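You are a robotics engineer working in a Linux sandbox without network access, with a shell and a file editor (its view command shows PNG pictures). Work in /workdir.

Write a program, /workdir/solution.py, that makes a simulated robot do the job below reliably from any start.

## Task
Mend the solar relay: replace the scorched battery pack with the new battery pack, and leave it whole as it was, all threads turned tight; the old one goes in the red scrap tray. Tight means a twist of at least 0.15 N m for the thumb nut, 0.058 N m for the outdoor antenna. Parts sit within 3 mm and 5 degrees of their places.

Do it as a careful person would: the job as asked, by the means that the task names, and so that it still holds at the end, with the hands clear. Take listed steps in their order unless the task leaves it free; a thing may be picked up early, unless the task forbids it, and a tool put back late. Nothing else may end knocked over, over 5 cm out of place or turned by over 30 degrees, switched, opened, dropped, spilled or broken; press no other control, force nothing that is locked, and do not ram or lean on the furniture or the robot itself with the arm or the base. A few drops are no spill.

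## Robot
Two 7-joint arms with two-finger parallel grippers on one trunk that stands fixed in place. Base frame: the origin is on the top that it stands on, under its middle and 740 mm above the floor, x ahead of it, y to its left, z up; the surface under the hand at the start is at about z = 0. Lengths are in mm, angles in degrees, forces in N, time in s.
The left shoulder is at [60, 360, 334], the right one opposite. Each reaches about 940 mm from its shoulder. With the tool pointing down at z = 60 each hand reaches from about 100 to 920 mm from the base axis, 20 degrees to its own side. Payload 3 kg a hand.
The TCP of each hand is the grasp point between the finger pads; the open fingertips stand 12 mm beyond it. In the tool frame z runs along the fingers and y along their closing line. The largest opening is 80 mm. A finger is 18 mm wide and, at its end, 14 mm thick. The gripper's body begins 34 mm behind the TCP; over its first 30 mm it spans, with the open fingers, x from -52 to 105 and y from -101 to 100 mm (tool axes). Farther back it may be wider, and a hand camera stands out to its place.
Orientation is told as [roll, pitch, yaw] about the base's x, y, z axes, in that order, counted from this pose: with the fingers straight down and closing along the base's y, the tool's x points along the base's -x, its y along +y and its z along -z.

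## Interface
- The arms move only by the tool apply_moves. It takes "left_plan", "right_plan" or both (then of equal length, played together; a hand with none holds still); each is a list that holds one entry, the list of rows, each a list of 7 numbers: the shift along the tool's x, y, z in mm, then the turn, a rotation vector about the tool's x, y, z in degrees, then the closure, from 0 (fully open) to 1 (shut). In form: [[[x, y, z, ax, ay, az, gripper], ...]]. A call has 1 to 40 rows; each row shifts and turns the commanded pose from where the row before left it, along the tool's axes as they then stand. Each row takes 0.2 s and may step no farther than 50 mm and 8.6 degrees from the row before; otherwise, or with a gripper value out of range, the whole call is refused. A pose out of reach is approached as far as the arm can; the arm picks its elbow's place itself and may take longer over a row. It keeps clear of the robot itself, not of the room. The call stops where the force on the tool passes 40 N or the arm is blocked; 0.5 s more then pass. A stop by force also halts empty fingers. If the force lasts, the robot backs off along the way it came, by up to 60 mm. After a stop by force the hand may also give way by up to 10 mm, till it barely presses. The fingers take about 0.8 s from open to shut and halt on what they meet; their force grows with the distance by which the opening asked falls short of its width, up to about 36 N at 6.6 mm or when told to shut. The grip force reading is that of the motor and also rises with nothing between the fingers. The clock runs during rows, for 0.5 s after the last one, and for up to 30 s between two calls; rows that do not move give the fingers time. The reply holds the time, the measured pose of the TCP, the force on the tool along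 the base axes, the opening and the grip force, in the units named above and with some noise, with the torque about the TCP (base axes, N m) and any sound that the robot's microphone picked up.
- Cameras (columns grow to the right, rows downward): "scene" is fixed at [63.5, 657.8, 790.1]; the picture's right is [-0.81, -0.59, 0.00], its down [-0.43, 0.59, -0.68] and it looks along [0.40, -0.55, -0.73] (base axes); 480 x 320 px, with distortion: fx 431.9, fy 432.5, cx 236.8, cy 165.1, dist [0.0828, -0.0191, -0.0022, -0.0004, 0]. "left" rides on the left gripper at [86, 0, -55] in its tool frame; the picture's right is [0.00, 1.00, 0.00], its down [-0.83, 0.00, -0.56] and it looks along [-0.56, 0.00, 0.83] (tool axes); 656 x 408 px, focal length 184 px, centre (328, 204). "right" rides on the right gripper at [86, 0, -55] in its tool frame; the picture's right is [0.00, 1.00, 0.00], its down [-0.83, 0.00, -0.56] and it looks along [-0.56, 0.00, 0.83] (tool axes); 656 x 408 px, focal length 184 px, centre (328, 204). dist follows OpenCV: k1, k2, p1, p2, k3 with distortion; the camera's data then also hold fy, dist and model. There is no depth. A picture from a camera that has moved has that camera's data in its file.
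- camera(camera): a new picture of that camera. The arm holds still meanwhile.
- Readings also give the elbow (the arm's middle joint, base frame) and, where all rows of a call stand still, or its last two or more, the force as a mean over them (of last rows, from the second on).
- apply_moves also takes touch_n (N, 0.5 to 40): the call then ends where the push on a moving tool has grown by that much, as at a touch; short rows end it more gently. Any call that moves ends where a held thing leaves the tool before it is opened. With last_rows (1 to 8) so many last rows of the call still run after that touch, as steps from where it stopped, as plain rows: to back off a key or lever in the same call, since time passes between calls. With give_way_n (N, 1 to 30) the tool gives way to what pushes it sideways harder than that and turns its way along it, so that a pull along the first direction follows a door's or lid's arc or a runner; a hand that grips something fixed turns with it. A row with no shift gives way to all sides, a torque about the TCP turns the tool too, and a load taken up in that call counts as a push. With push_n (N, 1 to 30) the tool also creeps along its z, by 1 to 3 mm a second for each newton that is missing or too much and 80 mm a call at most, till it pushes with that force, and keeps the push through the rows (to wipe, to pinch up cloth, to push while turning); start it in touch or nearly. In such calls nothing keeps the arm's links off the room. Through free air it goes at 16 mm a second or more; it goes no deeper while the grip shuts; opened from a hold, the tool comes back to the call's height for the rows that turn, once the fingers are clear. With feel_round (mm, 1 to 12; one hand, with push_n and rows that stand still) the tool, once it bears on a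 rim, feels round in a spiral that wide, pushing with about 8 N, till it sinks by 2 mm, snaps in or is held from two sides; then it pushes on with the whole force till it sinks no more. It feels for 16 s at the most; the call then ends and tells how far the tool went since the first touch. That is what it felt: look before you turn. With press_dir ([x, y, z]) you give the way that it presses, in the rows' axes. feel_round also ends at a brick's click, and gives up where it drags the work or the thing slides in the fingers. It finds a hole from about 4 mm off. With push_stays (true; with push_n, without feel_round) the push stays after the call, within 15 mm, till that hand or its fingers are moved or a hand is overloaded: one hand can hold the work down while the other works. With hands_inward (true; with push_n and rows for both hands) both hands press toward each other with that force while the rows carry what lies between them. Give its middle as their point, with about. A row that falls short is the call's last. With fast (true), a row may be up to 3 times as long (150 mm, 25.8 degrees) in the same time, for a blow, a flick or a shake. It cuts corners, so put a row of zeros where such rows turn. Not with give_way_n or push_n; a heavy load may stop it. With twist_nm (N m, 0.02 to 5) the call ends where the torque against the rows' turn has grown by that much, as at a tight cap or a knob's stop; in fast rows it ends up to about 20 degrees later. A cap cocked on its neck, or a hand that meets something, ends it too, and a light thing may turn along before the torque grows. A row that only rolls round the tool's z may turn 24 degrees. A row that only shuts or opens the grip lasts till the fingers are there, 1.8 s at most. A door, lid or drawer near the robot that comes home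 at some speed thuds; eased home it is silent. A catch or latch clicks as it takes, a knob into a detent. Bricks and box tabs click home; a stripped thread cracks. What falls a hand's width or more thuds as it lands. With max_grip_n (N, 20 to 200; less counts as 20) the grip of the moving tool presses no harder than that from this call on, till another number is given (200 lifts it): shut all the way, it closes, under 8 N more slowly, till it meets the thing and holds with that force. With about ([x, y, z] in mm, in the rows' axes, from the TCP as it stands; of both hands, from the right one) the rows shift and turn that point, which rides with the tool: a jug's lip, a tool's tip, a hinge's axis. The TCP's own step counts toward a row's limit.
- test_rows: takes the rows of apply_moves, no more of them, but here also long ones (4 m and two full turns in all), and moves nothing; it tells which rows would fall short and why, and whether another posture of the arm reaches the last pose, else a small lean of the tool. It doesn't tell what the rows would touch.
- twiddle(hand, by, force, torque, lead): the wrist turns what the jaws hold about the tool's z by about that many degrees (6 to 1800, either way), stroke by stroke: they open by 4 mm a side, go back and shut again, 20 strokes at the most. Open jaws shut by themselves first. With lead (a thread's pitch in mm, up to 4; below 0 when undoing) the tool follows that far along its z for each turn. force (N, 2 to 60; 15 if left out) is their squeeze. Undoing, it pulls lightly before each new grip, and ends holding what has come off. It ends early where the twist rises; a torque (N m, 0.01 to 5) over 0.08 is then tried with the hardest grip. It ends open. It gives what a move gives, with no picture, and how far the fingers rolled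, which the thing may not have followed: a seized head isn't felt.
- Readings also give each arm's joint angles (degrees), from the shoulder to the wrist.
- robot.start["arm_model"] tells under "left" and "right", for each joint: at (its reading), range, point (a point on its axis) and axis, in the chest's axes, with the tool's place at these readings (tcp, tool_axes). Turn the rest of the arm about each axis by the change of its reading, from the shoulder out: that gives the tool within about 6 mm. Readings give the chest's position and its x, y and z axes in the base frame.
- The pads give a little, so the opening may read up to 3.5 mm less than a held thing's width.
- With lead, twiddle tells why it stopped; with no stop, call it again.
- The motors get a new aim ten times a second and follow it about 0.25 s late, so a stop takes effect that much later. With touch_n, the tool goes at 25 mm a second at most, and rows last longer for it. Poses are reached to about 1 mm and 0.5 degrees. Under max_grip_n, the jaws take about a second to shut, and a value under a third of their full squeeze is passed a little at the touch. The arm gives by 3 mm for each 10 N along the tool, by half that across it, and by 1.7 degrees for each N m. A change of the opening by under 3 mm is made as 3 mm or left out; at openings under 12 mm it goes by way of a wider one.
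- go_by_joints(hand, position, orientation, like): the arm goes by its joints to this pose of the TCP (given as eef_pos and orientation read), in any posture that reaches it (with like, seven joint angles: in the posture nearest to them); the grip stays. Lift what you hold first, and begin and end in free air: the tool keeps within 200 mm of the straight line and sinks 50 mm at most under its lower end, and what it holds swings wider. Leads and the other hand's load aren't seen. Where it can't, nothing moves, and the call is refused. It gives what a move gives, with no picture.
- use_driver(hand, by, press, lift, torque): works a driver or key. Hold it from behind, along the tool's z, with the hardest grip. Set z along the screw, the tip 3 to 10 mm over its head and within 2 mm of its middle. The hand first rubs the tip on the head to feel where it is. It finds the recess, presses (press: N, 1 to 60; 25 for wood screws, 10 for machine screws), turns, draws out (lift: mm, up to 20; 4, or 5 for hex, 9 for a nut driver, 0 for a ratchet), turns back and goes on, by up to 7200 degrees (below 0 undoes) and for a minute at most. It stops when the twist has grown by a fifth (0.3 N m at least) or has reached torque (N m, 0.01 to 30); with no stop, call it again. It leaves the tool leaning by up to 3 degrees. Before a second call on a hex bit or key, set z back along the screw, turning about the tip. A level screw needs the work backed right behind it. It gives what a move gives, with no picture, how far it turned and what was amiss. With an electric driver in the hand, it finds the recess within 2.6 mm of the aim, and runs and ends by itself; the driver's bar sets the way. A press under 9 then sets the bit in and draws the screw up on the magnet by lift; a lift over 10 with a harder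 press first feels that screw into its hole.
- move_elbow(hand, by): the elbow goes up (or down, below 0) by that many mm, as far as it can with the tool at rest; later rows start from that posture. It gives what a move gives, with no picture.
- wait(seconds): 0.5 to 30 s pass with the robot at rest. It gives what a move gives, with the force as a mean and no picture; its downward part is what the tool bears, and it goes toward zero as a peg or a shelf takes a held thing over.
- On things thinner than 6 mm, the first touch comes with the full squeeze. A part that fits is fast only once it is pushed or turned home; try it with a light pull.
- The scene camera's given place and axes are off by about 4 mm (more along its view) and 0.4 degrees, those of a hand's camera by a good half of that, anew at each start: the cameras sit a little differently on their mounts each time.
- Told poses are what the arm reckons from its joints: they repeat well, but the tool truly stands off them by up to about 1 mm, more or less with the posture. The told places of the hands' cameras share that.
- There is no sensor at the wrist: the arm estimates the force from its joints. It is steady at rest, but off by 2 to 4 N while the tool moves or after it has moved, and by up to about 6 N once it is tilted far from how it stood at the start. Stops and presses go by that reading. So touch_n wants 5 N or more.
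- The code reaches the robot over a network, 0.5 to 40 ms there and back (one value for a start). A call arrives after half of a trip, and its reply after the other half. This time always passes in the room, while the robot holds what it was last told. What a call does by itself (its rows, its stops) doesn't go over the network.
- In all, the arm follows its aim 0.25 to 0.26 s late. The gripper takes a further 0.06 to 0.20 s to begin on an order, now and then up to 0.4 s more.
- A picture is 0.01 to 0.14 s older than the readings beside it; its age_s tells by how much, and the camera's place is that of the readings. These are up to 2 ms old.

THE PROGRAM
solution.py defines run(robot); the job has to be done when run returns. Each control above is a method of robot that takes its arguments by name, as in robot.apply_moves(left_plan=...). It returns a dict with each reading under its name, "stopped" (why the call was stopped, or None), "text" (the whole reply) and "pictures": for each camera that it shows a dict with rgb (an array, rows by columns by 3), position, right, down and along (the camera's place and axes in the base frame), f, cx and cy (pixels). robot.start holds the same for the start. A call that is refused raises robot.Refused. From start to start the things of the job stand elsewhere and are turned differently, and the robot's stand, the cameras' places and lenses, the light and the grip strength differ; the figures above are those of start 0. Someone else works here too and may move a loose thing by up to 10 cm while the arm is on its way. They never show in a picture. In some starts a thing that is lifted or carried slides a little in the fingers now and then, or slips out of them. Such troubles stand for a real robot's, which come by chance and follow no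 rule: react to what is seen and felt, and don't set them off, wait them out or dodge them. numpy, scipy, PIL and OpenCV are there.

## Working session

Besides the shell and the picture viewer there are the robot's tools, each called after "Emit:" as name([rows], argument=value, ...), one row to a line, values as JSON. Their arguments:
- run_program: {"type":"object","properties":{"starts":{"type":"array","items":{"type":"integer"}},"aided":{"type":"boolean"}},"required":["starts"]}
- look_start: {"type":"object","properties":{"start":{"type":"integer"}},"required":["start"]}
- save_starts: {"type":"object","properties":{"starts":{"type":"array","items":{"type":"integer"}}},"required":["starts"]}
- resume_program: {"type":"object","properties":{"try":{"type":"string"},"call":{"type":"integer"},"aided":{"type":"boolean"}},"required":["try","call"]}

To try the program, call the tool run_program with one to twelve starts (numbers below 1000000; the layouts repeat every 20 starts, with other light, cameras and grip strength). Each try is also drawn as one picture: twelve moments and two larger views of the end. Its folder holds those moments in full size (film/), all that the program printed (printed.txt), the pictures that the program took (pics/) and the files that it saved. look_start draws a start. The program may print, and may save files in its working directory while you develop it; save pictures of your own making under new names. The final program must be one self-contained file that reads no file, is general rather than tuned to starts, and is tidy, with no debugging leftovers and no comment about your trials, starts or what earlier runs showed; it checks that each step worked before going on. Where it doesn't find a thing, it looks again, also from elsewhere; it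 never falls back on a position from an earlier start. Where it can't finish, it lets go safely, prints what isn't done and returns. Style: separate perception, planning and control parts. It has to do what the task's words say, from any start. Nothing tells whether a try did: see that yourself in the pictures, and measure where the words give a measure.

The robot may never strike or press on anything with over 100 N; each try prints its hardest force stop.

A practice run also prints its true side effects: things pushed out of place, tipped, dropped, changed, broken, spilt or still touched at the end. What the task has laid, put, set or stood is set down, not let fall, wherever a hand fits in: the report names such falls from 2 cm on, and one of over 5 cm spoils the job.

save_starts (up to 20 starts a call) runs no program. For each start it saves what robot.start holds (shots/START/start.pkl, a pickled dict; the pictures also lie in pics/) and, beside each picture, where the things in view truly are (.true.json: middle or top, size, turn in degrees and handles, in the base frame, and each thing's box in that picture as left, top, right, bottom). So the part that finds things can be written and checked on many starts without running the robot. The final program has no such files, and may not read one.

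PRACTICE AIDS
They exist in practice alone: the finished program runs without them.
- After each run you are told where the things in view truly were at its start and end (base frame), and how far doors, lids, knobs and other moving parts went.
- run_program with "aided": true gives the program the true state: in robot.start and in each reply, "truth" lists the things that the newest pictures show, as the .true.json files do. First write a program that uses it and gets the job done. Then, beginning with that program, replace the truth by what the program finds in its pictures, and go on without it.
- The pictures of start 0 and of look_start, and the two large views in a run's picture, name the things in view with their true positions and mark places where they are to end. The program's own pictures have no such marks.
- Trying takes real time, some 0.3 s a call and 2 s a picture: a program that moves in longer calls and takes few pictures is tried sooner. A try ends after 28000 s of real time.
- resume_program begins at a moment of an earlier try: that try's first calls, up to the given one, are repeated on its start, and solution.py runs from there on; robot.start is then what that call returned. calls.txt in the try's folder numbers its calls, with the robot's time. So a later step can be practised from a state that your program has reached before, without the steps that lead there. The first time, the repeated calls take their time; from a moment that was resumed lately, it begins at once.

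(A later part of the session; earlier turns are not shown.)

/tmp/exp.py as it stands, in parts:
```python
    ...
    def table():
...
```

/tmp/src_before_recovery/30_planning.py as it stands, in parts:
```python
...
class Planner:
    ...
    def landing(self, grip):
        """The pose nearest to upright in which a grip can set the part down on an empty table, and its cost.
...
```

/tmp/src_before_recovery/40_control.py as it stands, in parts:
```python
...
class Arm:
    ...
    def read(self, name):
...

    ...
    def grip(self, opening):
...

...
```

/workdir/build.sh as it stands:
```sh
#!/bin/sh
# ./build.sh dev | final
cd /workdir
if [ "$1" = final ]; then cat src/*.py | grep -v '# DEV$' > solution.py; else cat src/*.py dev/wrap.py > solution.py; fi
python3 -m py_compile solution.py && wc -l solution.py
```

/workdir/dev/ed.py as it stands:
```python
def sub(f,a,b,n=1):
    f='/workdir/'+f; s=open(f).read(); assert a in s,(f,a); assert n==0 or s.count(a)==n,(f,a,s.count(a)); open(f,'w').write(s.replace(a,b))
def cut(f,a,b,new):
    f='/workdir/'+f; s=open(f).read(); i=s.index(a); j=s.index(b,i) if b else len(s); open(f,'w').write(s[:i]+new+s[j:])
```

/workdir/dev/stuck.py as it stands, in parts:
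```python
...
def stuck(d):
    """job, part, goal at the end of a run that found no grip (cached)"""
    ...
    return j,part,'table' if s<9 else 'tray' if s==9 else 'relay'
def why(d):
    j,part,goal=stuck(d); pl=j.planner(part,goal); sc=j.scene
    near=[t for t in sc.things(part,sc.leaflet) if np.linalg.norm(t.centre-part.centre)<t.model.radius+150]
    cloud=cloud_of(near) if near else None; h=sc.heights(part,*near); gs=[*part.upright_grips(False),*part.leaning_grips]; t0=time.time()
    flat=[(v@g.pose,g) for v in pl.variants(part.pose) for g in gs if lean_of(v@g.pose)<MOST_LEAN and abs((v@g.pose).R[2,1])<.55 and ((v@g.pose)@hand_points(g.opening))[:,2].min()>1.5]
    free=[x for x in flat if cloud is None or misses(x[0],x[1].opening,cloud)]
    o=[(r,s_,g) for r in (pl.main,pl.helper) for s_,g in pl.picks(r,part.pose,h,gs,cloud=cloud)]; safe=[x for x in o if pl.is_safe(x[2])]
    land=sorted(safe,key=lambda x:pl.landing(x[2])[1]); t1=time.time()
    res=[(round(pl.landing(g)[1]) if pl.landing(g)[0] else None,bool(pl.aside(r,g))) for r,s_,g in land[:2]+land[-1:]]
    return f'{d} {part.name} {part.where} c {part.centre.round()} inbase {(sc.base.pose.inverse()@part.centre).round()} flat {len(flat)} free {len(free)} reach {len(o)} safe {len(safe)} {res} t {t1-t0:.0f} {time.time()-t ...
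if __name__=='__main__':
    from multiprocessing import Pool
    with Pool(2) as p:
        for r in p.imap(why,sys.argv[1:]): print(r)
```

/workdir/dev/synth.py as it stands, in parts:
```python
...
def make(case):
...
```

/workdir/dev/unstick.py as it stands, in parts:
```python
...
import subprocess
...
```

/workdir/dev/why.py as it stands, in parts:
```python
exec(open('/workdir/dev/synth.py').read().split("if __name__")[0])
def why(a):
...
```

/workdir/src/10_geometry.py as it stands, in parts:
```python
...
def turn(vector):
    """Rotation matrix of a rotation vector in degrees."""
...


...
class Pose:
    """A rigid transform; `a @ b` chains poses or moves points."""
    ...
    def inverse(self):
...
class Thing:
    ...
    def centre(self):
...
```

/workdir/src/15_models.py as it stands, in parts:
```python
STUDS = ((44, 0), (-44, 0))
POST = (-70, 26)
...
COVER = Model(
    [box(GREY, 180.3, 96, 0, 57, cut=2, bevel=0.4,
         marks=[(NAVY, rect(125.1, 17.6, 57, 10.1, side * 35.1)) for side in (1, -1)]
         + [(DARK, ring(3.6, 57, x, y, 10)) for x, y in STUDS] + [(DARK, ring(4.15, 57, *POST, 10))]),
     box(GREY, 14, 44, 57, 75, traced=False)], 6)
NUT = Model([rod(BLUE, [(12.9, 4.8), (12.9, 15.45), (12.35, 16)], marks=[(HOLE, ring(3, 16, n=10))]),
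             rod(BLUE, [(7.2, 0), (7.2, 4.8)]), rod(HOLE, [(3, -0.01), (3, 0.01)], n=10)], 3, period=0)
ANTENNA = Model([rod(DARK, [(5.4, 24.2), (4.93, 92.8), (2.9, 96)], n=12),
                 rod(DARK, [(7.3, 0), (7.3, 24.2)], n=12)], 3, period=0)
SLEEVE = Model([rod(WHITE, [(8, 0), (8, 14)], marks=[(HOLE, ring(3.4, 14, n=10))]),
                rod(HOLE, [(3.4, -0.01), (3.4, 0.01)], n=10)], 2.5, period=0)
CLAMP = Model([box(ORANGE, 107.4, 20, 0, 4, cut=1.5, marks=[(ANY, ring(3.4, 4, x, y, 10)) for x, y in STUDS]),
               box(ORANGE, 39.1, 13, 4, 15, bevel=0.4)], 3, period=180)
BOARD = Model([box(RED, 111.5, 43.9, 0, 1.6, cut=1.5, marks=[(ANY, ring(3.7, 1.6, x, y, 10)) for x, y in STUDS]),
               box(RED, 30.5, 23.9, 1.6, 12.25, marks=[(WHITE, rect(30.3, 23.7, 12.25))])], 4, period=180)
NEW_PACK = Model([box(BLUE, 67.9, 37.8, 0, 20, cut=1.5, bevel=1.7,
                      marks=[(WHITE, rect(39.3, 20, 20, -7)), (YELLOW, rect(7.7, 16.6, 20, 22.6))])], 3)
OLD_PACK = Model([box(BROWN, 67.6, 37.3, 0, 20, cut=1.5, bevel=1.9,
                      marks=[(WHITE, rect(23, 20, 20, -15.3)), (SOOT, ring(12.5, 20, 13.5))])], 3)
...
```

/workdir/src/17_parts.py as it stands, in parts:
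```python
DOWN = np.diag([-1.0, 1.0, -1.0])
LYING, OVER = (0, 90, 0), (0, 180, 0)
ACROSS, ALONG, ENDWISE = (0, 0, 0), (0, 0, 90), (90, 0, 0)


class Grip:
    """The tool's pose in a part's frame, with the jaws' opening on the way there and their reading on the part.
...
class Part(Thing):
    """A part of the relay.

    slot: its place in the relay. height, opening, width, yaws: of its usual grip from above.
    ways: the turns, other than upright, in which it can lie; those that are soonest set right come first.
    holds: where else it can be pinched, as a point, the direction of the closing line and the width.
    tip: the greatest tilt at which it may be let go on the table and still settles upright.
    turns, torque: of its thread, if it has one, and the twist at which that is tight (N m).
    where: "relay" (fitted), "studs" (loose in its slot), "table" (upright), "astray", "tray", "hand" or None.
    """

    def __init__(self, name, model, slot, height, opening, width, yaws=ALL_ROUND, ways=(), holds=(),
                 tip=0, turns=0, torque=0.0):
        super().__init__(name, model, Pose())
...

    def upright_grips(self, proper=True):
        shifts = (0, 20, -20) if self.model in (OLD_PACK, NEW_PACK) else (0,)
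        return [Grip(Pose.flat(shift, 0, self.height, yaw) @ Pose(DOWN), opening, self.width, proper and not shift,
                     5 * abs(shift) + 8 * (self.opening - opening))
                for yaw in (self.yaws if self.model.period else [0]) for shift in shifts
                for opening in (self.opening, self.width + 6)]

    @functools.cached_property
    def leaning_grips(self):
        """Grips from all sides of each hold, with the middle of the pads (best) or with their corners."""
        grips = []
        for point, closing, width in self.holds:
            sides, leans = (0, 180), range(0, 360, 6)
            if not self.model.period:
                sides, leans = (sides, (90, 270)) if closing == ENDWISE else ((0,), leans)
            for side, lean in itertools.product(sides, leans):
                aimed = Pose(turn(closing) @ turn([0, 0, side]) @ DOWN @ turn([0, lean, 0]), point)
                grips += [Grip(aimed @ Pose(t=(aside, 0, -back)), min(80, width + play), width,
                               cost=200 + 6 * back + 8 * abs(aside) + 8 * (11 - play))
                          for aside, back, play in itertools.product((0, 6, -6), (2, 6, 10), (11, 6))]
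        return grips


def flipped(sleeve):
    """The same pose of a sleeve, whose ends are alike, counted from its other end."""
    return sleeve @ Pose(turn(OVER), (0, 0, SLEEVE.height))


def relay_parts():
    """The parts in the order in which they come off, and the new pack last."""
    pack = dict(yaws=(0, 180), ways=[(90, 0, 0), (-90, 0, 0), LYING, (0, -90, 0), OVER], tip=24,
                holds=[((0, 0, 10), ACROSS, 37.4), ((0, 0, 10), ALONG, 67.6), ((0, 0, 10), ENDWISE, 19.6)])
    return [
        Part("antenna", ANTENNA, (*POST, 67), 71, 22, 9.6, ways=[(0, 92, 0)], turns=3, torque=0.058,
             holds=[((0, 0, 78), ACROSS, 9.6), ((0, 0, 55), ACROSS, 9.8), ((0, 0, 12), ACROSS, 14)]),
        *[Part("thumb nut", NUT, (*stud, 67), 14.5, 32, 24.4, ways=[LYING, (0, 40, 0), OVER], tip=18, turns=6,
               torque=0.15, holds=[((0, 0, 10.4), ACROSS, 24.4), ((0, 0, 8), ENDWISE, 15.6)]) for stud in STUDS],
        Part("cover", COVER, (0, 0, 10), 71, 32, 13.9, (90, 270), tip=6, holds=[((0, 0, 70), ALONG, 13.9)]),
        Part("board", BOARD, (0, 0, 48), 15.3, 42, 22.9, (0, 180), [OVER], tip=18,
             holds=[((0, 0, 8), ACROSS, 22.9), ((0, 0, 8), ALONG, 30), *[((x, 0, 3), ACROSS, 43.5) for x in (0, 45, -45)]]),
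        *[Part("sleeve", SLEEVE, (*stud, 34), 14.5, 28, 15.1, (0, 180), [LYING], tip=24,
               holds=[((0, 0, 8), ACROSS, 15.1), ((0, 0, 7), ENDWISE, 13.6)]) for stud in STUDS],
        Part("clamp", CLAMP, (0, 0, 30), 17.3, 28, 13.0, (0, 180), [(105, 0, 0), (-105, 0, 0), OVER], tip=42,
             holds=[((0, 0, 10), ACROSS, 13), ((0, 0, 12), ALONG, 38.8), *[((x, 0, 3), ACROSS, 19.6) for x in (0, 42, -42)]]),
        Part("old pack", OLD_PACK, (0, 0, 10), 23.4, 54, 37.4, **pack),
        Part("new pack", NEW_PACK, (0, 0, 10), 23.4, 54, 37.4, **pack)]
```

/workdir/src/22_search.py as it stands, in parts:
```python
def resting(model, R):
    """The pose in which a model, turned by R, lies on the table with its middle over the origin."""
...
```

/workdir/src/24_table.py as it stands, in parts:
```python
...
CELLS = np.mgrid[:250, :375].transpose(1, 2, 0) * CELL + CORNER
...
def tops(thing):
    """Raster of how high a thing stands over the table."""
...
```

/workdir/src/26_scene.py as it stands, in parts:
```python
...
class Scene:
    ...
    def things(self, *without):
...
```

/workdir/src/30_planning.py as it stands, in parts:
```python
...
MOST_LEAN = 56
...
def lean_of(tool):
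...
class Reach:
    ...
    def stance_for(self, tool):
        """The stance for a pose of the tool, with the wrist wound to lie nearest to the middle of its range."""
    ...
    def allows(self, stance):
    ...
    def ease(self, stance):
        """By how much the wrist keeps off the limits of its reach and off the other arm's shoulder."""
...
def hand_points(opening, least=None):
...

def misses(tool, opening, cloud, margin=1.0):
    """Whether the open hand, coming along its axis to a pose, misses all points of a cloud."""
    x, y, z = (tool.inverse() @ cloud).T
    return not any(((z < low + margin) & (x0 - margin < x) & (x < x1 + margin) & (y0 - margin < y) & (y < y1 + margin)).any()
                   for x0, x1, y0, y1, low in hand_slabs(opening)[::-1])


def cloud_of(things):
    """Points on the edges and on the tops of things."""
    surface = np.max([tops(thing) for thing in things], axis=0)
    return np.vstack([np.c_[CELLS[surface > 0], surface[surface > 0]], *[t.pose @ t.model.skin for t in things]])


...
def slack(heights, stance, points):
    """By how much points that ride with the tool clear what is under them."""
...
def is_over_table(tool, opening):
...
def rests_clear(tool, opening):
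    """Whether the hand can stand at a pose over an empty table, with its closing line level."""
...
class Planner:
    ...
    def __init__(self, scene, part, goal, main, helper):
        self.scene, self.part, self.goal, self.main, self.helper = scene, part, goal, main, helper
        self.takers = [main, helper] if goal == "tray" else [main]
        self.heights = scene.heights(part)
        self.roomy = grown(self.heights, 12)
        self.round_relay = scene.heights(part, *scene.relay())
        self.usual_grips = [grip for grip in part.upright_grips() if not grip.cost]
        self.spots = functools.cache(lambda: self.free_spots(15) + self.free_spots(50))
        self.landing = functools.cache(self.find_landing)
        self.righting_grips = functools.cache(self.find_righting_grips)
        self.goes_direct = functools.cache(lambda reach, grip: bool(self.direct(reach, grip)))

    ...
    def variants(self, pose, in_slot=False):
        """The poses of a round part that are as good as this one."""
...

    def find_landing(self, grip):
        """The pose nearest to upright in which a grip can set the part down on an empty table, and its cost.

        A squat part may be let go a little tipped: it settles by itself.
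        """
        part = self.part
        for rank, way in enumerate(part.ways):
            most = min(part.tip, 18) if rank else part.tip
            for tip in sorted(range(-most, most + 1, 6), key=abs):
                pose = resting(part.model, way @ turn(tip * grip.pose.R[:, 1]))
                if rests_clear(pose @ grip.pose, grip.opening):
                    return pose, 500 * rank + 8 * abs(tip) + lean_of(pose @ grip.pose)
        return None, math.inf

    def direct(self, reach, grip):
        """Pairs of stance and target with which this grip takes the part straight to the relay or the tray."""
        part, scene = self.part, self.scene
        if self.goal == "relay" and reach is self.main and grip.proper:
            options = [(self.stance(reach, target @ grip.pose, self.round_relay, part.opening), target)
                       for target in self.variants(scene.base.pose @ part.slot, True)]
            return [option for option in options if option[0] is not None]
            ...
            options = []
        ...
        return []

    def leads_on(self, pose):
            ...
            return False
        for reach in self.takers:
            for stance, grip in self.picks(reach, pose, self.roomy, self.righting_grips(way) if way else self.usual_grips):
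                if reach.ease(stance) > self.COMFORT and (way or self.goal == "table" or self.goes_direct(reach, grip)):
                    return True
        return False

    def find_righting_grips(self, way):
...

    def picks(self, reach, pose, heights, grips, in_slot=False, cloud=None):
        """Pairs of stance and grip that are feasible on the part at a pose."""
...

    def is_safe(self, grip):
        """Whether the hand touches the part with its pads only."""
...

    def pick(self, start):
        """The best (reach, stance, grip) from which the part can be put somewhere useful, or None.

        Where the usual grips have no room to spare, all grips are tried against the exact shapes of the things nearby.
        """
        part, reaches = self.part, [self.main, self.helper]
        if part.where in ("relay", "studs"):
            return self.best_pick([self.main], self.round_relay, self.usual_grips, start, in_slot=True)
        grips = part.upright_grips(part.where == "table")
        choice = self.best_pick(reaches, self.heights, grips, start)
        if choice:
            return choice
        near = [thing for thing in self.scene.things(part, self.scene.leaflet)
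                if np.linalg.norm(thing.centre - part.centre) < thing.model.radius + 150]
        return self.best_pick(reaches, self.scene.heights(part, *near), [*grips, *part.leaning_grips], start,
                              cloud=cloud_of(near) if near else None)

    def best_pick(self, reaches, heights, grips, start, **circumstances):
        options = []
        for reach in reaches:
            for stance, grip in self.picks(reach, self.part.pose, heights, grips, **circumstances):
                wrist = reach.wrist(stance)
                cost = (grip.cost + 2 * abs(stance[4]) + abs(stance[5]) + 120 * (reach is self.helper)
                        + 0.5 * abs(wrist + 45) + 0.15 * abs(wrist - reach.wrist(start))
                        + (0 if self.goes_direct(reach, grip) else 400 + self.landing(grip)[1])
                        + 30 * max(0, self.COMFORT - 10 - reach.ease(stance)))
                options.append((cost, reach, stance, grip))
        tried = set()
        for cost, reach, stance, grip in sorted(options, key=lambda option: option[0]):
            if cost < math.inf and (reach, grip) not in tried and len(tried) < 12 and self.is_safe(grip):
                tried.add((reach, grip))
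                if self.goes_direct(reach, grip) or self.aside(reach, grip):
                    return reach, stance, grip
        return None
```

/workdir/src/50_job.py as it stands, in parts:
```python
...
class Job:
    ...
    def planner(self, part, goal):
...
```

```bash
cd /workdir && cut -c1-190 runs/040_start401/log.txt | grep -v "   gap" | sed -n 1,75p
```

```text
===== 18 antenna relay call 698 t 1060
  plan pick astray False [351.9, 190.9, 17.3, -50.0, 0.0, 44.3] 308 9.8
#699 mo r 1063.2 343.8 196.3 96.7 | 0.0 0.2 -132.0 F -0.5 -0.6 -0.4 T -0.14 w 32.4 J 25 -150 by=200 right hand out of reach, approached as far as the arm can: row 1
#700 test 
#701 ap r 1071.9 319.0 -653.7 346.4 | 0.1 -0.2 -36.0 F -1.1 -1.2 -0.9 T -0.03 w 32.4 J -18 -4
#702 ap r 1073.0 279.2 -669.3 381.2 | -0.1 0.2 -49.9 F 0.7 -0.5 -1.9 T 0.04 w 32.4 J -19 5
#703 test 
#704 ap l 1078.5 255.3 39.9 300.5 | -0.1 -0.3 31.5 F 1.3 2.0 0.5 T 0.03 w 32.1 J 39 70
#705 pic 0
#706 mo l 1080.2 255.6 40.0 300.5 | -0.1 -0.3 31.6 F -0.1 1.0 0.2 T 0.07 w 32.1 J 0 90 by=200 left hand out of reach, approached as far as the arm can: row 1
#707 test 
#708 ap l 1083.4 255.3 40.3 204.8 | -0.3 0.1 -58.5 F 1.3 0.1 2.3 T 0.15 w 32.1 J -14 5
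#709 pic 1
#710 test 
#711 ap l 1086.7 256.7 40.6 300.5 | 0.1 -0.1 -148.4 F -1.4 -0.7 2.2 T 0.03 w 32.1 J -27 -77
#712 pic 2
#713 test 
#714 ap l 1090.0 255.7 40.0 204.8 | -0.1 0.1 121.6 F -0.4 1.2 0.7 T 0.05 w 32.1 J -48 -160
#715 pic 3
calibrate 0.79 [-0.6, -1.0, -1.8, -0.1, -0.0, -0.0]
#716 test 
#717 ap l 1096.4 372.1 167.4 49.7 | -0.1 44.4 -50.0 F 2.0 0.9 3.2 T 0.11 w 21.0 J -33 -20
#718 pic 4
   follow antenna q 0.85 e 0.86 n 100 moved [-0.4, 0.0, -0.0] -0.1 tilt 92.3 ERR [-0.8, 0.3, -0.8] - tilt 92
#719 ap l 1097.5 371.5 166.2 49.9 | -0.1 44.3 -50.1 F 2.3 1.4 2.2 T 0.13 w 21.0 J -33 -20
#720 ap l 1100.0 351.5 191.1 17.3 | -0.1 44.3 -50.1 F 2.3 0.7 3.2 T 0.34 w 21.0 J -32 -22 touch=7
#721 ap l 1100.9 351.6 191.1 17.3 | -0.1 44.3 -50.1 F 2.3 0.69 3.19 T 0.35 w 9.0 J -32 -22
#722 ap l 1102.5 352.1 190.9 42.3 | -0.1 44.3 -50.1 F 1.4 2.0 1.2 T -0.04 w 9.0 J -34 -21
  plan put table [369.7, 125.9, 57.2, -120.0, -0.0, -48.0] 0.0
#723 mo l 1103.5 352.2 191.1 42.3 | -0.1 44.3 -50.1 F 0.8 2.3 1.6 T -0.02 w 9.0 J -30 -18 by=200 left hand out of reach, approached as far as the arm can: row 1
#724 test 
#725 ap l 1107.8 369.9 125.9 82.6 | 0.2 -47.9 -120.2 F 0.7 -0.2 2.1 T -0.04 w 9.0 J -12 -158
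#726 pic 5
   held antenna q 0.74 e 0.82 n 100 moved [0.1, -0.4, 0.1] 0.2 tilt 0.3 ERR [0.2, -1.3, 0.5] - tilt 1
   in hand [34.5, 0.2, 47.0] [-0.2, 0.1, -47.8]
#727 ap l 1108.8 369.8 125.9 82.7 | 0.2 -47.9 -120.2 F 0.7 -0.1 2.1 T -0.04 w 9.0 J -12 -158
#728 ap l 1111.2 369.8 125.8 57.3 | -0.4 -47.9 -119.7 F 0.8 1.8 3.0 T 0.03 w 9.0 J -11 -161 touch=5 stopped in row 10 (left hand): TOUCH
   touch True 0.15
#729 ap l 1112.2 369.8 125.7 57.3 | -0.5 -47.9 -119.7 F 0.83 1.77 2.89 T 0.02 w 18.0 J -11 -161
#730 ap l 1113.5 386.7 154.9 87.7 | -0.5 -47.9 -119.7 F 0.4 -1.1 1.2 T -0.19 w 18.0 J -14 -158
#731 pic 6
   follow antenna q 0.85 e 1.0 n 100 moved [-0.4, -1.3, -0.0] 58.4 tilt 0.0 ERR [-0.4, -2.3, -0.0] - tilt 0
  settled table [363.6, 114.7, 0.0] 0.0
  plan pick table True [363.6, 114.7, 71.0, 105.0, -0.0, 0.0] 0 9.6
#732 test 
#733 ap l 1119.3 280.4 670.0 380.3 | -0.1 0.0 50.2 F 1.1 -1.1 -0.2 T 0.06 w 18.0 J 0 -4
#734 test 
#735 ap r 1127.5 360.6 116.3 128.7 | -0.1 -0.3 105.3 F -1.6 -1.7 1.1 T 0.02 w 22.5 J 25 -37
#736 pic 7
   follow antenna q 0.91 e 1.0 n 100 moved [0.7, 1.6, -0.0] -0.7 tilt 0.0 ERR [0.3, -0.7, -0.0] - tilt 0
#737 ap r 1128.6 364.1 116.0 115.5 | 0.3 0.0 104.8 F -1.6 -1.3 1.2 T 0.09 w 22.5 J 24 -36
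#738 ap r 1130.9 364.6 116.6 71.4 | 0.3 0.0 104.8 F -2.0 -2.6 1.8 T -0.1 w 22.5 J 21 -33 touch=7
#739 pic 8
   follow antenna q 0.93 e 1.0 n 100 moved [-0.2, 0.2, 0.0] 8.4 tilt 0.0 ERR [0.2, -0.4, 0.0] - tilt 0
#740 ap r 1132.1 364.5 116.5 71.1 | 0.3 0.0 105.3 F -2.96 -2.97 0.85 T -0.15 w 9.6 J 22 -34
  plan put relay [260.2, 178.2, 138.0, 167.2, -0.0, 0.0] 0.0
#741 test 
#742 ap r 1135.2 260.1 177.9 159.2 | 0.1 0.0 167.0 F -0.8 -1.0 -1.4 T -0.09 w 9.6 J 41 -82
#743 pic 9
   held antenna q 0.89 e 0.9 n 100 moved [-0.0, 0.1, -0.1] 0.0 tilt 0.0 ERR [0.1, -0.1, 0.1] - tilt 0
   in hand [-0.1, 0.0, 71.1] [-0.1, -0.0, 0.1]
   follow cover q 0.78 e 0.86 n 100 moved [-1.0, 0.2, -0.0] 0.1 tilt 0.0 ERR [-0.6, -0.1, 0.5] -0.7 tilt 0
#744 ap r 1136.2 259.5 178.7 153.4 | 0.1 0.0 167.0 F -0.5 -3.0 0.1 T 0.07 w 9.6 J 40 -81
#745 ap r 1138.7 259.8 178.3 140.9 | 0.0 -0.3 166.9 F 0.2 0.0 1.0 T -0.06 w 9.6 J 39 -80 touch=5 stopped in row 10 (right hand): TOUCH
   touch True -0.23 [0.7, -0.2, 2.8]
#746 ap r 1141.3 259.6 178.2 140.7 | -0.1 -0.2 87.6 F 1.2 1.1 -1.9 T 0.02 w 9.6 J 26 -7
#747 ap r 1142.7 259.6 178.1 140.6 | -0.1 -0.1 87.4 F -1.32 -0.04 0.38 T -0.05 w 17.4 J 26 -7
#748 ap r 1143.6 259.6 178.1 140.6 | -0.1 -0.1 87.4 F -1.45 -0.18 0.42 T -0.04 w 22.5 J 26 -7
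#749 pic 10
   follow cover q 0.76 e 0.83 n 100 moved [0.3, 0.1, 0.0] 0.3 tilt 0.0 ERR [-0.3, -0.1, 0.5] -0.4 tilt 0
#750 ap r 1144.7 258.7 178.7 141.6 | -0.1 -0.2 87.4 F -1.9 -1.6 0.5 T -0.2 w 22.5 J 26 -7
#751 ap r 1145.7 259.3 178.6 141.6 | -0.2 -0.2 87.4 F -0.74 -0.94 1.16 T -0.28 w 9.6 J 26 -7
#752 ap r 1147.7 259.2 178.6 141.3 | -0.1 -0.2 9.4 F -0.5 -2.7 -1.4 T -0.04 w 9.6 J 13 66 twist=0.24 stopped in row 4 (right hand): the torque grew by the amount asked; the commanded pose is
#753 ap r 1148.7 259.2 178.6 141.3 | 0.0 -0.2 9.3 F -0.4 -2.78 -1.44 T -0.06 w 22.5 J 13 66
#754 pic 11
```

```bash
cd /workdir && python3 - <<'E'
exec(open('dev/ed.py').read())
cut('src/17_parts.py','    @functools.cached_property','def flipped','''    @functools.cached_property
    def leaning_grips(self):
        """Grips from all sides of each hold, with the middle of the pads (best) or with their corners."""
        grips = []
        for closing, width, points in self.holds:
            sides, leans = (0, 180), range(0, 360, 6)
            if not self.model.period:
                sides, leans = (sides, (90, 270)) if closing == ENDWISE else ((0,), leans)
            for side, lean in itertools.product(sides, leans):
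                R = turn(closing) @ turn([0, 0, side]) @ DOWN @ turn([0, lean, 0])
                for (rank, point), aside, back in itertools.product(enumerate(points), (0, 3.5, -3.5, 7, -7), BACKS):
                    pose = Pose(R, point + R @ (aside, 0, -back))
                    cost = 200 + 6 * back + 8 * abs(aside) + 50 * bool(rank)
                    grips += [Grip(pose, min(80, width + 11), width, cost=cost),
                              Grip(pose, width + 5, width, cost=cost + 50)]
        return grips


''')
sub('src/17_parts.py',"ACROSS, ALONG, ENDWISE = (0, 0, 0), (0, 0, 90), (90, 0, 0)\n","ACROSS, ALONG, ENDWISE = (0, 0, 0), (0, 0, 90), (90, 0, 0)\nBACKS = (2, 5.5, 8.5, 10.5)\n")
sub('src/17_parts.py',"holds: where else it can be pinched, as a point, the direction of the closing line and the width.","holds: how else it can be pinched, as the direction of the closing line, the width and points between the pads.")
cut('src/17_parts.py','def relay_parts',None,'''def on_axis(*heights):
    return [(0, 0, z) for z in heights]


def relay_parts():
    """The parts in the order in which they come off, and the new pack last."""
    antenna = dict(height=71, opening=22, width=9.6, ways=[(0, 92, 0)], turns=3, torque=0.058,
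                   holds=[(ACROSS, 9.7, on_axis(66, 86, 46)), (ACROSS, 14, on_axis(12, 3, 21))])
    nut = dict(height=14.5, opening=32, width=24.4, ways=[LYING, (0, 40, 0), OVER], tip=18, turns=6, torque=0.15,
               holds=[(ACROSS, 24.4, on_axis(10.4, 14, 6.5)), (ACROSS, 14, on_axis(1.5)),
                      (ENDWISE, 15.6, [(0, 0, 8), (5, 0, 8), (-5, 0, 8)])])
    cover = dict(height=71, opening=32, width=13.9, yaws=(90, 270), tip=6, holds=[(ALONG, 13.9, on_axis(70))])
    board = dict(height=15.3, opening=42, width=22.9, yaws=(0, 180), ways=[OVER], tip=18,
                 holds=[(ACROSS, 22.9, on_axis(8)), (ALONG, 30, on_axis(8)),
                        (ACROSS, 43.5, [(x, 0, 1) for x in (0, 48, -48)])])
    sleeve = dict(height=14.5, opening=28, width=15.1, yaws=(0, 180), ways=[LYING], tip=24,
                  holds=[(ACROSS, 15.1, on_axis(8, 12.5)), (ENDWISE, 13.6, [(0, 0, 7), (5.5, 0, 7), (-5.5, 0, 7)])])
    clamp = dict(height=17.3, opening=28, width=13.0, yaws=(0, 180), ways=[(105, 0, 0), (-105, 0, 0), OVER], tip=42,
                 holds=[(ACROSS, 13, on_axis(10)), (ALONG, 38.8, on_axis(12)),
                        (ACROSS, 19.6, [(x, 0, 2) for x in (0, 46, -46)])])
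    pack = dict(height=23.4, opening=54, width=37.4, yaws=(0, 180), tip=24,
                ways=[(90, 0, 0), (-90, 0, 0), LYING, (0, -90, 0), OVER],
                holds=[(ACROSS, 37.4, [*on_axis(10, 15, 4), (24, 0, 10), (-24, 0, 10)]),
                       (ALONG, 67.6, on_axis(10, 15, 4)), (ENDWISE, 19.6, [(0, y, 10) for y in (0, 12, -12)])])
    return [Part("antenna", ANTENNA, (*POST, 67), **antenna),
            *[Part("thumb nut", NUT, (*stud, 67), **nut) for stud in STUDS],
            Part("cover", COVER, (0, 0, 10), **cover),
            Part("board", BOARD, (0, 0, 48), **board),
            *[Part("sleeve", SLEEVE, (*stud, 34), **sleeve) for stud in STUDS],
            Part("clamp", CLAMP, (0, 0, 30), **clamp),
            Part("old pack", OLD_PACK, (0, 0, 10), **pack),
            Part("new pack", NEW_PACK, (0, 0, 10), **pack)]


''')
cut('src/30_planning.py','    def find_landing','    def direct','''    def find_rests(self, axis):
        """Costs and poses in which the part may be let go, the best first; a squat one settles from a little tip."""
        rests = []
        for rank, way in enumerate(self.part.ways):
            most = min(self.part.tip, 18) if rank else self.part.tip
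            rests += [(500 * rank + 8 * abs(tip), resting(self.part.model, way @ turn(tip * np.array(axis))))
                      for tip in sorted(range(-most, most + 1, 6), key=abs)]
        return rests

    def find_landing(self, grip):
        """The pose nearest to upright in which a grip can set the part down on an empty table, and its cost."""
        for cost, pose in self.rests(tuple(grip.pose.R[:, 1].round(3))):
            if rests_clear(pose @ grip.pose, grip.opening):
                return pose, cost + lean_of(pose @ grip.pose)
        return None, math.inf

''')
sub('src/30_planning.py',"        self.landing = functools.cache(self.find_landing)\n","        self.rests, self.landing = functools.cache(self.find_rests), functools.cache(self.find_landing)\n")
sub('src/30_planning.py',"cloud, margin=1.0)","cloud, margin=0.5)")
E
rm -f runs/039_*/stuck.pkl; OMP_NUM_THREADS=1 python3 dev/stuck.py runs/039_start40{0,1,2,4,5,6,7}
```

```text
runs/039_start400 antenna astray c [268. 178.   6.] inbase [  77. -119.    6.] flat 1724 free 1214 reach 1500 safe 1286 [(48, True), (48, True), (None, False)] t 6 0 near thumb nut20,board132,sleeve91
runs/039_start401 antenna astray c [346. 198.   6.] inbase [-108.  106.    6.] flat 1742 free 122 reach 122 safe 120 [(42, True), (42, True), (None, False)] t 6 0 near 
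runs/039_start402 thumb nut astray c [241. 124.   8.] inbase [-26. -72.   8.] flat 21360 free 1025 reach 28 safe 4 [(1518, True), (1518, True), (1518, True)] t 15 1 near new pack113
runs/039_start404 thumb nut astray c [343.  -2.   8.] inbase [-23. 179.   8.] flat 21360 free 6400 reach 10000 safe 4722 [(578, True), (578, True), (1542, True)] t 28 2 near tray193,antenna72,new pack174
runs/039_start405 sleeve astray c [364. 175.  18.] inbase [-15.  28.  18.] flat 16352 free 6 reach 6 safe 6 [(222, True), (222, True), (222, True)] t 11 0 near antenna116,thumb nut129,cover244,board177,sleeve123
runs/039_start406 sleeve astray c [376.  78.  18.] inbase [-34.  28.  18.] flat 15912 free 16 reach 0 safe 0 [] t 8 0 near antenna167,thumb nut139,board193,sleeve107
runs/039_start407 antenna astray c [ 384. -183.    6.] inbase [ -0. 130.   6.] flat 1808 free 454 reach 0 safe 0 [] t 6 0 near 
```

```bash
cd /workdir && python3 - <<'E'
exec(open('dev/ed.py').read())
cut('src/30_planning.py','    def picks(self','    def is_safe','''    def approaches(self, pose, grips, in_slot=False):
        """Pairs of tool pose and grip that take the part, at a pose, from above and without touching the table."""
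        axes = np.array([grip.pose.R for grip in grips]).reshape(-1, 3, 3)
        for variant in self.variants(pose, in_slot):
            _, closing, pointing = (variant.R[2] @ axes).T
            for index in np.flatnonzero((-pointing > math.cos(math.radians(MOST_LEAN))) & (np.abs(closing) < 0.55)):
                grip = grips[index]
                if is_over_table(variant @ grip.pose, grip.opening):
                    yield variant @ grip.pose, grip

''')
cut('src/30_planning.py','    def pick(self',None,'''    def pick(self, start):
        """The best (reach, stance, grip) from which the part can be put somewhere useful, or None.

        Where the usual grips have no room to spare, all grips are tried against the exact shapes of what is near.
        """
        part, reaches = self.part, [self.main, self.helper]
        if part.where in ("relay", "studs"):
            return self.best_pick([self.main], self.round_relay, self.approaches(part.pose, self.usual_grips, True), start)
        grips = part.upright_grips(part.where == "table")
        choice = self.best_pick(reaches, self.heights, self.approaches(part.pose, grips), start)
        if choice:
            return choice
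        near = [thing for thing in self.scene.things(part, self.scene.leaflet)
                if np.linalg.norm(thing.centre - part.centre) < thing.model.radius + 190]
        cloud, heights = cloud_of(near), self.scene.heights(part, *near)
        ranked = sorted(self.approaches(part.pose, grips + part.leaning_grips),
                        key=lambda option: lean_of(option[0]) + option[1].cost + self.landing(option[1])[1])
        free = ((tool, grip) for tool, grip in ranked if misses(tool, grip.opening, cloud) and self.is_safe(grip))
        while not choice and (batch := list(itertools.islice(free, 150))):
            choice = self.best_pick(reaches, heights, batch, start)
        return choice

    def best_pick(self, reaches, heights, approaches, start):
        options = []
        for (tool, grip), reach in itertools.product(approaches, reaches):
            stance = self.stance(reach, tool, heights, grip.opening)
            if stance is not None:
                wrist = reach.wrist(stance)
                cost = (grip.cost + 2 * abs(stance[4]) + abs(stance[5]) + 120 * (reach is self.helper)
                        + 0.5 * abs(wrist + 45) + 0.15 * abs(wrist - reach.wrist(start))
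                        + (0 if self.goes_direct(reach, grip) else 400 + self.landing(grip)[1])
                        + 30 * max(0, self.COMFORT - 10 - reach.ease(stance)))
                options.append((cost, reach, stance, grip))
        for cost, reach, stance, grip in sorted(options, key=lambda option: option[0]):
            if cost < math.inf and (reach, grip) not in self.dead_ends and len(self.dead_ends) < 16:
                if self.goes_direct(reach, grip) or self.aside(reach, grip):
                    return reach, stance, grip
                self.dead_ends.add((reach, grip))
        return None


''')
sub('src/30_planning.py','''        for reach in self.takers:
            for stance, grip in self.picks(reach, pose, self.roomy, self.righting_grips(way) if way else self.usual_grips):
                if reach.ease(stance) > self.COMFORT and (way or self.goal == "table" or self.goes_direct(reach, grip)):
                    return True
        return False
''','''        grips = self.righting_grips(way) if way else self.usual_grips
        for (tool, grip), reach in itertools.product(self.approaches(pose, grips), self.takers):
            stance = self.stance(reach, tool, self.roomy, grip.opening)
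            if stance is not None and reach.ease(stance) > self.COMFORT:
                if way or self.goal == "table" or self.goes_direct(reach, grip):
                    return True
        return False
''')
sub('src/30_planning.py','''        self.spots = functools.cache(''','''        self.dead_ends = set()
        self.spots = functools.cache(''')
sub('src/30_planning.py','''    surface = np.max([tops(thing) for thing in things], axis=0)
    return np.vstack([np.c_''','''    surface = np.max([np.zeros(CELLS.shape[:2]), *map(tops, things)], axis=0)
    return np.vstack([np.c_''')
cut('dev/stuck.py','def why','if __name__','''def why(d):
    j,part,goal=stuck(d); return explain(d,j,part,goal)
def explain(d,j,part,goal):
    pl=j.planner(part,goal); sc=j.scene; t0=time.time(); c=pl.pick(j.arm.stance)
    s=f'{d} {part.name} {part.where} c {part.centre.round()} inbase {(sc.base.pose.inverse()@part.centre).round()} t {time.time()-t0:.0f} '
    if c: return s+f'OK {c[1].round()} cost {c[2].cost} land {pl.landing(c[2])[1]:.0f}'
    near=[t for t in sc.things(part,sc.leaflet) if np.linalg.norm(t.centre-part.centre)<t.model.radius+190]
    cloud=cloud_of(near); h=sc.heights(part,*near); flat=list(pl.approaches(part.pose,part.upright_grips(False)+part.leaning_grips))
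    free=[x for x in flat if misses(x[0],x[1].opening,cloud) and pl.is_safe(x[1])]
    al=[(r,r.stance_for(t),g) for t,g in free for r in (pl.main,pl.helper) if r.allows(r.stance_for(t))]
    sl=sorted(slack(h,s_,hand_points(g.opening)) for r,s_,g in al)
    return s+f'flat {len(flat)} free {len(free)} allowed {len(al)} slack {np.round(sl[-1:])} dead {len(pl.dead_ends)} near '+','.join(f'{t.name}{np.linalg.norm(t.centre-part.centre):.0f}' for t in near if t.name!='relay' and getattr(t,"where","")!='relay')
''')
cut('dev/why.py','def why',None,'''exec(open('/workdir/dev/stuck.py').read().split("if __name__")[0].split("\\n",1)[1])
def why(a):
    n,s,seed=a.split(':'); return explain(a,*make((f'runs/035_start{n}',int(s),int(seed))))
with Pool(2) as p:
    for r in p.imap(why,sys.argv[1:]): print(r)
''')
E
OMP_NUM_THREADS=1 python3 dev/stuck.py runs/039_start40{0,1,2,4,5,6,7}; (OMP_NUM_THREADS=1 python3 dev/synth.py 1,2,3,4,5,6,7,8,9,10,11,12,13,14,15,16,17,18 1 > /tmp/synth.txt 2>&1 &)
```

```text
runs/039_start400 antenna astray c [268. 178.   6.] inbase [  77. -119.    6.] t 1 OK [306. 193.  17.  22.   0.  44.] cost 369.0 land 48
runs/039_start401 antenna astray c [346. 198.   6.] inbase [-108.  106.    6.] t 1 OK [358. 184.  17. -50.   0.  44.] cost 307.0 land 48
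runs/039_start402 thumb nut astray c [241. 124.   8.] inbase [-26. -72.   8.] t 4 OK [244. 122.  27. 138.   0.  18.] cost 319.0 land 1518
runs/039_start404 thumb nut astray c [343.  -2.   8.] inbase [-23. 179.   8.] t 3 OK [346.   5.  17.  68.   0.  48.] cost 313.0 land 626
runs/039_start405 sleeve astray c [364. 175.  18.] inbase [-15.  28.  18.] t 3 OK [369. 170.  26. -41.   0.  36.] cost 263.0 land 222
runs/039_start406 sleeve astray c [376.  78.  18.] inbase [-34.  28.  18.] t 4 flat 15912 free 16 allowed 32 slack [-7.] dead 0 near tray255,antenna167,thumb nut199,thumb nut139,cover258,board193,sleeve107
runs/039_start407 antenna astray c [ 384. -183.    6.] inbase [ -0. 130.   6.] t 1 flat 1808 free 382 allowed 748 slack [0.] dead 0 near tray250
```

```bash
cd /workdir && sleep 570; cat /tmp/synth.txt
```

```text
1 antenna {'ok': 12}
2 thumb nut {'ok': 12}
3 thumb nut {'ok': 12}
4 cover {'skip': 11, 'ok': 1}
5 board {'ok': 8, 'nogrip': 4}
6 sleeve {'ok': 12}
7 sleeve {'ok': 12}
8 clamp {'ok': 11, 'nogrip': 1}
9 old pack {'ok': 12}
10 new pack {'ok': 10, 'nogrip': 2}
11 clamp {'ok': 12}
12 sleeve {'ok': 12}
13 sleeve {'ok': 12}
14 board {'ok': 11, 'nogrip': 1}
15 cover {'ok': 12}
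16 thumb nut {'ok': 12}
17 thumb nut {'ok': 12}
18 antenna {'ok': 9, 'nogrip': 3}
207 18 1018 nogrip antenna astray inbase [-18, 93, 6] tilt 92
230 18 6018 nogrip antenna astray inbase [-85, -105, 6] tilt 92
231 18 7018 nogrip antenna astray inbase [11, 91, 6] tilt 92
237 14 10014 nogrip board astray inbase [-194, -46, 6] tilt 180
232 5 8005 nogrip board astray inbase [-9, 39, 22] tilt 152
228 5 5005 nogrip board astray inbase [13, 16, 56] tilt 88
231 5 7005 nogrip board astray inbase [14, 35, 22] tilt 167
233 5 9005 nogrip board astray inbase [17, 75, 13] tilt 9
222 8 3008 nogrip clamp astray inbase [-14, 20, 37] tilt 90
238 10 11010 nogrip new pack astray inbase [-189, -5, 10] tilt 180
207 10 1010 nogrip new pack astray inbase [-291, -31, 10] tilt 180
```

```bash
cd /workdir && python3 dev/unstick.py runs/039_start404
```

```text
2208 solution.py
call 160
```

Emit:
resume_program(try="039_start404", call=160, aided=true)

```text
start 404: the program ran to its end; ended at 365 s after 86 calls; force stops 0; side effects: none; picture: runs/041_start404/film.png
truly, at the start (base frame, mm): relay base middle [176.0, 68.0, 38.0], turned -122.0 degrees; solar cover middle [176.0, 68.0, 47.0], turned -122.0 degrees; new battery pack middle [321.0, 172.0, 10.0], turned -113.0 degrees; thumb nut middle [200.0, 105.0, 75.0], turned -122.0 degrees; thumb nut middle [153.0, 31.0, 75.0], turned -122.0 degrees; outdoor antenna middle [235.0, 114.0, 115.0], turned -122.0 degrees; red scrap tray top [511.0, -96.0, 4.0], turned -84.0 degrees; red scrap tray middle [511.0, -96.0, 12.0], turned -84.0 degrees; leaflet middle [620.0, 232.0, 133.0], turned -90.0 degrees
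truly, at the end (base frame, mm): relay base middle [177.0, 68.0, 38.0], turned -120.0 degrees; solar cover middle [177.0, 68.0, 47.0], turned -120.0 degrees; new battery pack middle [321.0, 172.0, 10.0], turned -113.0 degrees; thumb nut middle [199.0, 106.0, 75.0], turned -120.0 degrees; red scrap tray top [511.0, -96.0, 4.0], turned -84.0 degrees; brown postal box lid flap middle [303.0, -870.0, 2.0], turned to 0.0 degrees (shut 90.0, open 0.0)
truly, parts that move: brown postal box lid flap turns from 90 (shut) to 0 (open) degrees: 0 at the start, 0 to 0 on the way, 0 at the end
Not done: enough; the antenna is not in the relay; the thumb nut is not in the relay; the old pack is not in the tray; the new pack is not in the relay
```

```bash
cd /workdir && cut -c1-170 runs/041_start404/log.txt | grep -v "   gap\|test $\| pic " | sed -n 1,75p; python3 dev/unstick.py runs/039_start405
```

```text
===== 2 thumb nut table call 160 t 239
  plan pick astray True [345.8, 5.3, 16.5, 67.6, 0.0, 48.0] 313.0 24.4
#162 ap r 248.9 358.1 35.9 46.0 | 0.1 48.0 67.4 F 0.4 2.1 1.2 T -0.05 w 35.8 J 2 -6
   follow thumb nut q 0.87 e 0.97 n 100 moved [-0.6, 0.1, 0.0] 52.7 tilt 180.0 ERR [0.2, 0.3, 0.0] - tilt 180
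RETRY thumb nut
  plan pick astray True [344.2, 5.8, 16.5, 75.3, 0.0, 48.0] 313.0 24.4
#165 ap r 253.2 352.6 38.2 46.5 | -0.4 48.0 75.0 F 1.2 2.1 0.0 T -0.07 w 35.8 J 2 -9
   follow thumb nut q 0.72 e 0.8 n 100 moved [0.1, -0.3, 0.0] -14.7 tilt 180.0 ERR [0.3, -0.0, 0.0] - tilt 180
RETRY thumb nut
  plan pick astray True [344.2, 5.5, 16.5, 75.6, 0.0, 48.0] 313.0 24.4
#168 ap r 257.6 352.3 38.5 46.7 | -0.1 48.0 75.5 F 1.7 1.5 -1.3 T -0.14 w 35.8 J 3 -9
   follow thumb nut q 0.85 e 0.93 n 100 moved [0.0, 0.2, 0.0] -0.3 tilt 180.0 ERR [0.3, 0.1, 0.0] - tilt 180
#170 ap r 258.6 353.1 37.8 46.8 | 0.0 47.9 75.5 F 2.1 1.6 -0.5 T -0.14 w 35.8 J 3 -9
#171 ap r 261.1 343.8 5.6 16.7 | 0.0 48.0 75.5 F 2.0 3.2 1.4 T -0.24 w 35.8 J 3 -8 touch=7
#172 ap r 262.4 343.8 5.6 16.7 | 0.0 47.9 75.5 F 1.98 3.21 1.4 T -0.24 w 23.8 J 3 -8
#173 ap r 264.0 343.8 6.1 42.1 | 0.0 47.9 75.5 F 0.8 1.7 -0.7 T -0.07 w 23.8 J 2 -9
  plan put table [295.3, -119.3, 23.6, -45.0, -0.0, -30.0] 102.0
#175 ap r 270.0 295.7 -119.1 49.4 | -0.1 -29.8 -44.9 F 0.5 -1.1 -0.5 T 0.11 w 23.8 J -62 117
  weak held thumb nut 0.07 0.25
   held thumb nut q 0.07 e 0.25 n 100 moved [-0.2, 0.2, 0.6] -0.0 tilt 102.2 ERR [0.2, 0.4, 0.6] - tilt 102
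   in hand [4.8, 0.0, 6.1] [-0.1, -0.1, -132.0]
#177 ap r 271.1 295.9 -119.2 49.3 | -0.1 -29.8 -44.9 F 0.3 -0.8 -0.3 T -0.01 w 23.8 J -62 115
#178 ap r 273.7 295.5 -119.4 23.4 | -0.1 -29.8 -44.9 F -0.1 -0.6 1.7 T 0.02 w 23.8 J -52 102 touch=5 stopped in row 10 (right hand): TOUCH
   touch True -0.17
#179 ap r 274.6 295.6 -119.5 23.3 | -0.1 -29.8 -44.9 F 0.04 -0.38 1.18 T 0.02 w 32.8 J -52 102
#180 ap r 275.9 278.7 -103.4 62.2 | -0.1 -29.8 -44.9 F -0.1 0.7 -2.1 T -0.12 w 32.8 J -66 100
   follow thumb nut q 0.47 e 0.65 n 100 moved [0.7, 2.9, -0.0] 8.1 tilt 90.0 ERR [0.4, -0.2, -0.1] - tilt 90
  settled astray [295.0, -115.4, 12.9] 90.0
  plan pick astray True [310.2, -126.8, 19.1, -36.9, 0.0, 54.0] 263.0 24.4
#182 mo r 278.4 278.9 -103.5 62.1 | -0.1 -29.8 -44.8 F -0.3 1.5 -2.8 T -0.01 w 32.8 J -67 117 by=200 right hand out of reach, approached as far as the arm can: row 1
#184 ap r 282.5 339.2 -148.6 45.1 | 0.3 53.8 -36.5 F -0.4 -0.4 1.8 T 0.0 w 35.8 J -131 36
   follow thumb nut q 0.36 e 0.5 n 100 moved [0.8, 1.6, -0.0] -8.5 tilt 90.0 ERR [0.4, 0.5, -0.1] - tilt 90
#186 ap r 283.7 334.9 -153.0 45.6 | 0.3 54.0 -45.3 F -1.3 2.0 0.8 T 0.14 w 35.8 J -128 35
#187 ap r 286.3 309.0 -127.3 19.8 | 0.2 54.1 -45.3 F -0.4 0.6 2.1 T 0.19 w 35.8 J -130 36 touch=7
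#188 ap r 287.4 309.3 -127.6 19.0 | 0.2 54.1 -45.3 F -0.74 1.16 1.52 T 0.2 w 23.8 J -130 36
#189 ap r 288.9 309.0 -127.2 44.4 | 0.2 54.1 -45.3 F -1.0 1.1 1.7 T 0.04 w 23.8 J -126 36
  plan put table [336.8, 66.7, 20.2, 165.0, -0.0, -30.0] 6.0
#190 mo r 290.3 309.2 -127.0 44.2 | 0.3 54.0 -45.2 F -0.3 1.4 2.5 T 0.12 w 23.8 J -142 21 by=200 right hand out of reach, approached as far as the arm can: row 1
#192 ap r 297.1 337.1 66.8 45.7 | 0.0 -30.0 164.6 F -1.9 0.4 1.9 T 0.0 w 23.8 J -111 -84
   held thumb nut q 0.09 e 0.73 n 100 moved [-0.6, -0.0, -0.6] -0.0 tilt 5.9 ERR [-0.3, 0.1, -0.4] - tilt 6
   in hand [6.1, -0.0, 18.9] [0.0, -0.1, -36.0]
#194 ap r 298.1 337.1 66.9 45.6 | 0.0 -30.0 165.1 F -2.6 0.2 1.5 T 0.02 w 23.8 J -111 -84
#195 ap r 300.9 337.2 66.7 20.5 | 0.0 -30.0 165.1 F 0.5 -0.2 1.8 T 0.03 w 23.8 J -113 -85 touch=5 stopped in row 11 (right hand): TOUCH
   touch True 0.31
#196 ap r 301.9 337.2 66.7 20.5 | 0.0 -30.0 165.1 F 0.31 -0.26 1.45 T 0.03 w 32.8 J -113 -85
#197 ap r 303.2 358.9 60.3 59.5 | 0.0 -30.0 165.2 F -0.6 2.1 0.3 T -0.07 w 32.8 J -109 -86
  weak thumb nut 0.2
   follow thumb nut q 0.2 e 0.56 n 100 moved [1.4, -0.4, -0.0] -1.1 tilt 0.0 ERR [0.4, -0.4, 0.0] - tilt 0
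#199 mo r 304.6 359.1 60.8 59.4 | 0.0 -30.1 165.1 F -1.1 1.4 0.6 T 0.11 w 32.8 J -117 -97 by=200 right hand out of reach, approached as far as the arm can: row 1
#201 ap r 307.6 349.0 47.7 200.1 | -0.1 -0.2 99.4 F -0.4 -0.4 0.6 T 0.0 w 32.8 J -100 -25
#202 go r 311.1 349.0 48.0 200.2 | -0.2 -0.2 99.5 F -1.6 -0.1 1.1 T 0.15 w 32.8 J -3 -45 posit=[349.0, 47.7, 200.1] orien=[-0.1, -0.2, 99.4] like=[54.644617288953675, 0, 
#204 ap r 315.1 331.7 67.7 210.2 | -0.1 0.0 -137.6 F 0.8 0.2 -0.6 T 0.05 w 32.8 J 5 -165
#207 ap r 319.0 332.8 67.5 209.5 | 0.0 -0.1 102.5 F -0.3 0.3 0.7 T 0.2 w 32.8 J 4 -45
#210 ap r 322.9 331.8 68.4 209.9 | -0.2 -0.2 -17.4 F 0.7 -0.2 -0.4 T -0.06 w 32.8 J 3 76
   follow cover q 0.69 e 0.78 n 150 moved [-0.2, 0.1, -0.0] -0.1 tilt 0.0 ERR [-0.5, 0.4, 0.5] -0.2 tilt 0
   follow antenna q 0.7 e 0.92 n 150 moved [0.4, 0.4, -0.0] -135.9 tilt 0.0 ERR [0.5, 0.0, -0.0] - tilt 0
   follow new pack q 0.64 e 0.87 n 150 moved [-0.1, 0.2, -0.0] -0.1 tilt 0.0 ERR [-0.1, -0.9, -0.0] -0.5 tilt 0
  cands 0.68@[334, 68, 8]t0 0.61@[334, 67, 8]t8 0.61@[334, 67, 8]t6 0.61@[334, 68, 8]t2
   locate thumb nut q 0.68 e 0.88 n 150 moved [1.6, -0.2, 0.0] 3.0 tilt 0.0 ERR [0.6, -0.2, 0.0] - tilt 0
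  settled table [333.6, 67.8, 0.0] 0.0
#213 ap r 326.0 331.9 68.1 98.0 | -0.2 -0.2 -17.3 F -0.5 -0.8 1.2 T -0.04 w 32.8 J -2 74
#216 ap r 330.2 331.8 68.0 97.6 | 0.3 -0.2 102.4 F -0.5 -0.3 0.9 T 0.05 w 32.8 J 12 -40
#219 ap r 334.5 332.1 68.0 98.3 | 0.2 0.1 -137.5 F 0.1 -0.7 -0.3 T 0.03 w 32.8 J 28 -151
  cands 0.70@[334, 68, 8]t0 0.70@[334, 68, 8]t0 0.70@[334, 68, 8]t0 0.70@[334, 68, 8]t1
   locate thumb nut q 0.7 e 0.85 n 150 moved [-0.0, 0.0, 0.0] -0.6 tilt 0.0 ERR [0.6, -0.2, 0.0] - tilt 0
  settled table [333.6, 67.8, 0.0] 0.0
RETRY thumb nut
  plan pick table True [333.6, 67.8, 14.5, 188.4, -0.0, 0.0] 0 24.4
#222 ap r 338.2 333.1 67.9 59.6 | 0.2 -0.2 -171.5 F -0.7 1.6 0.7 T -0.13 w 32.8 J 21 -116
   follow thumb nut q 0.58 e 0.76 n 100 moved [-0.4, 0.0, 0.0] -9.5 tilt 0.0 ERR [0.2, -0.1, 0.0] - tilt 0
#224 ap r 339.2 333.3 67.9 59.7 | 0.2 -0.2 -171.5 F -0.7 1.5 0.6 T -0.13 w 32.8 J 21 -116
#225 ap r 341.5 332.9 68.3 14.5 | -0.1 0.1 -171.5 F 0.1 1.5 0.0 T 0.0 w 32.8 J 15 -113 touch=7
   follow thumb nut q 0.27 e 0.53 n 100 moved [0.7, 0.2, 0.0] 13.4 tilt 0.0 ERR [0.9, 0.1, 0.0] - tilt 0
#227 ap r 343.0 332.8 67.4 59.7 | -0.1 0.1 -171.5 F 0.9 0.2 -1.4 T -0.05 w 32.8 J 20 -116
RETRY thumb nut
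2208 solution.py
call 415
```

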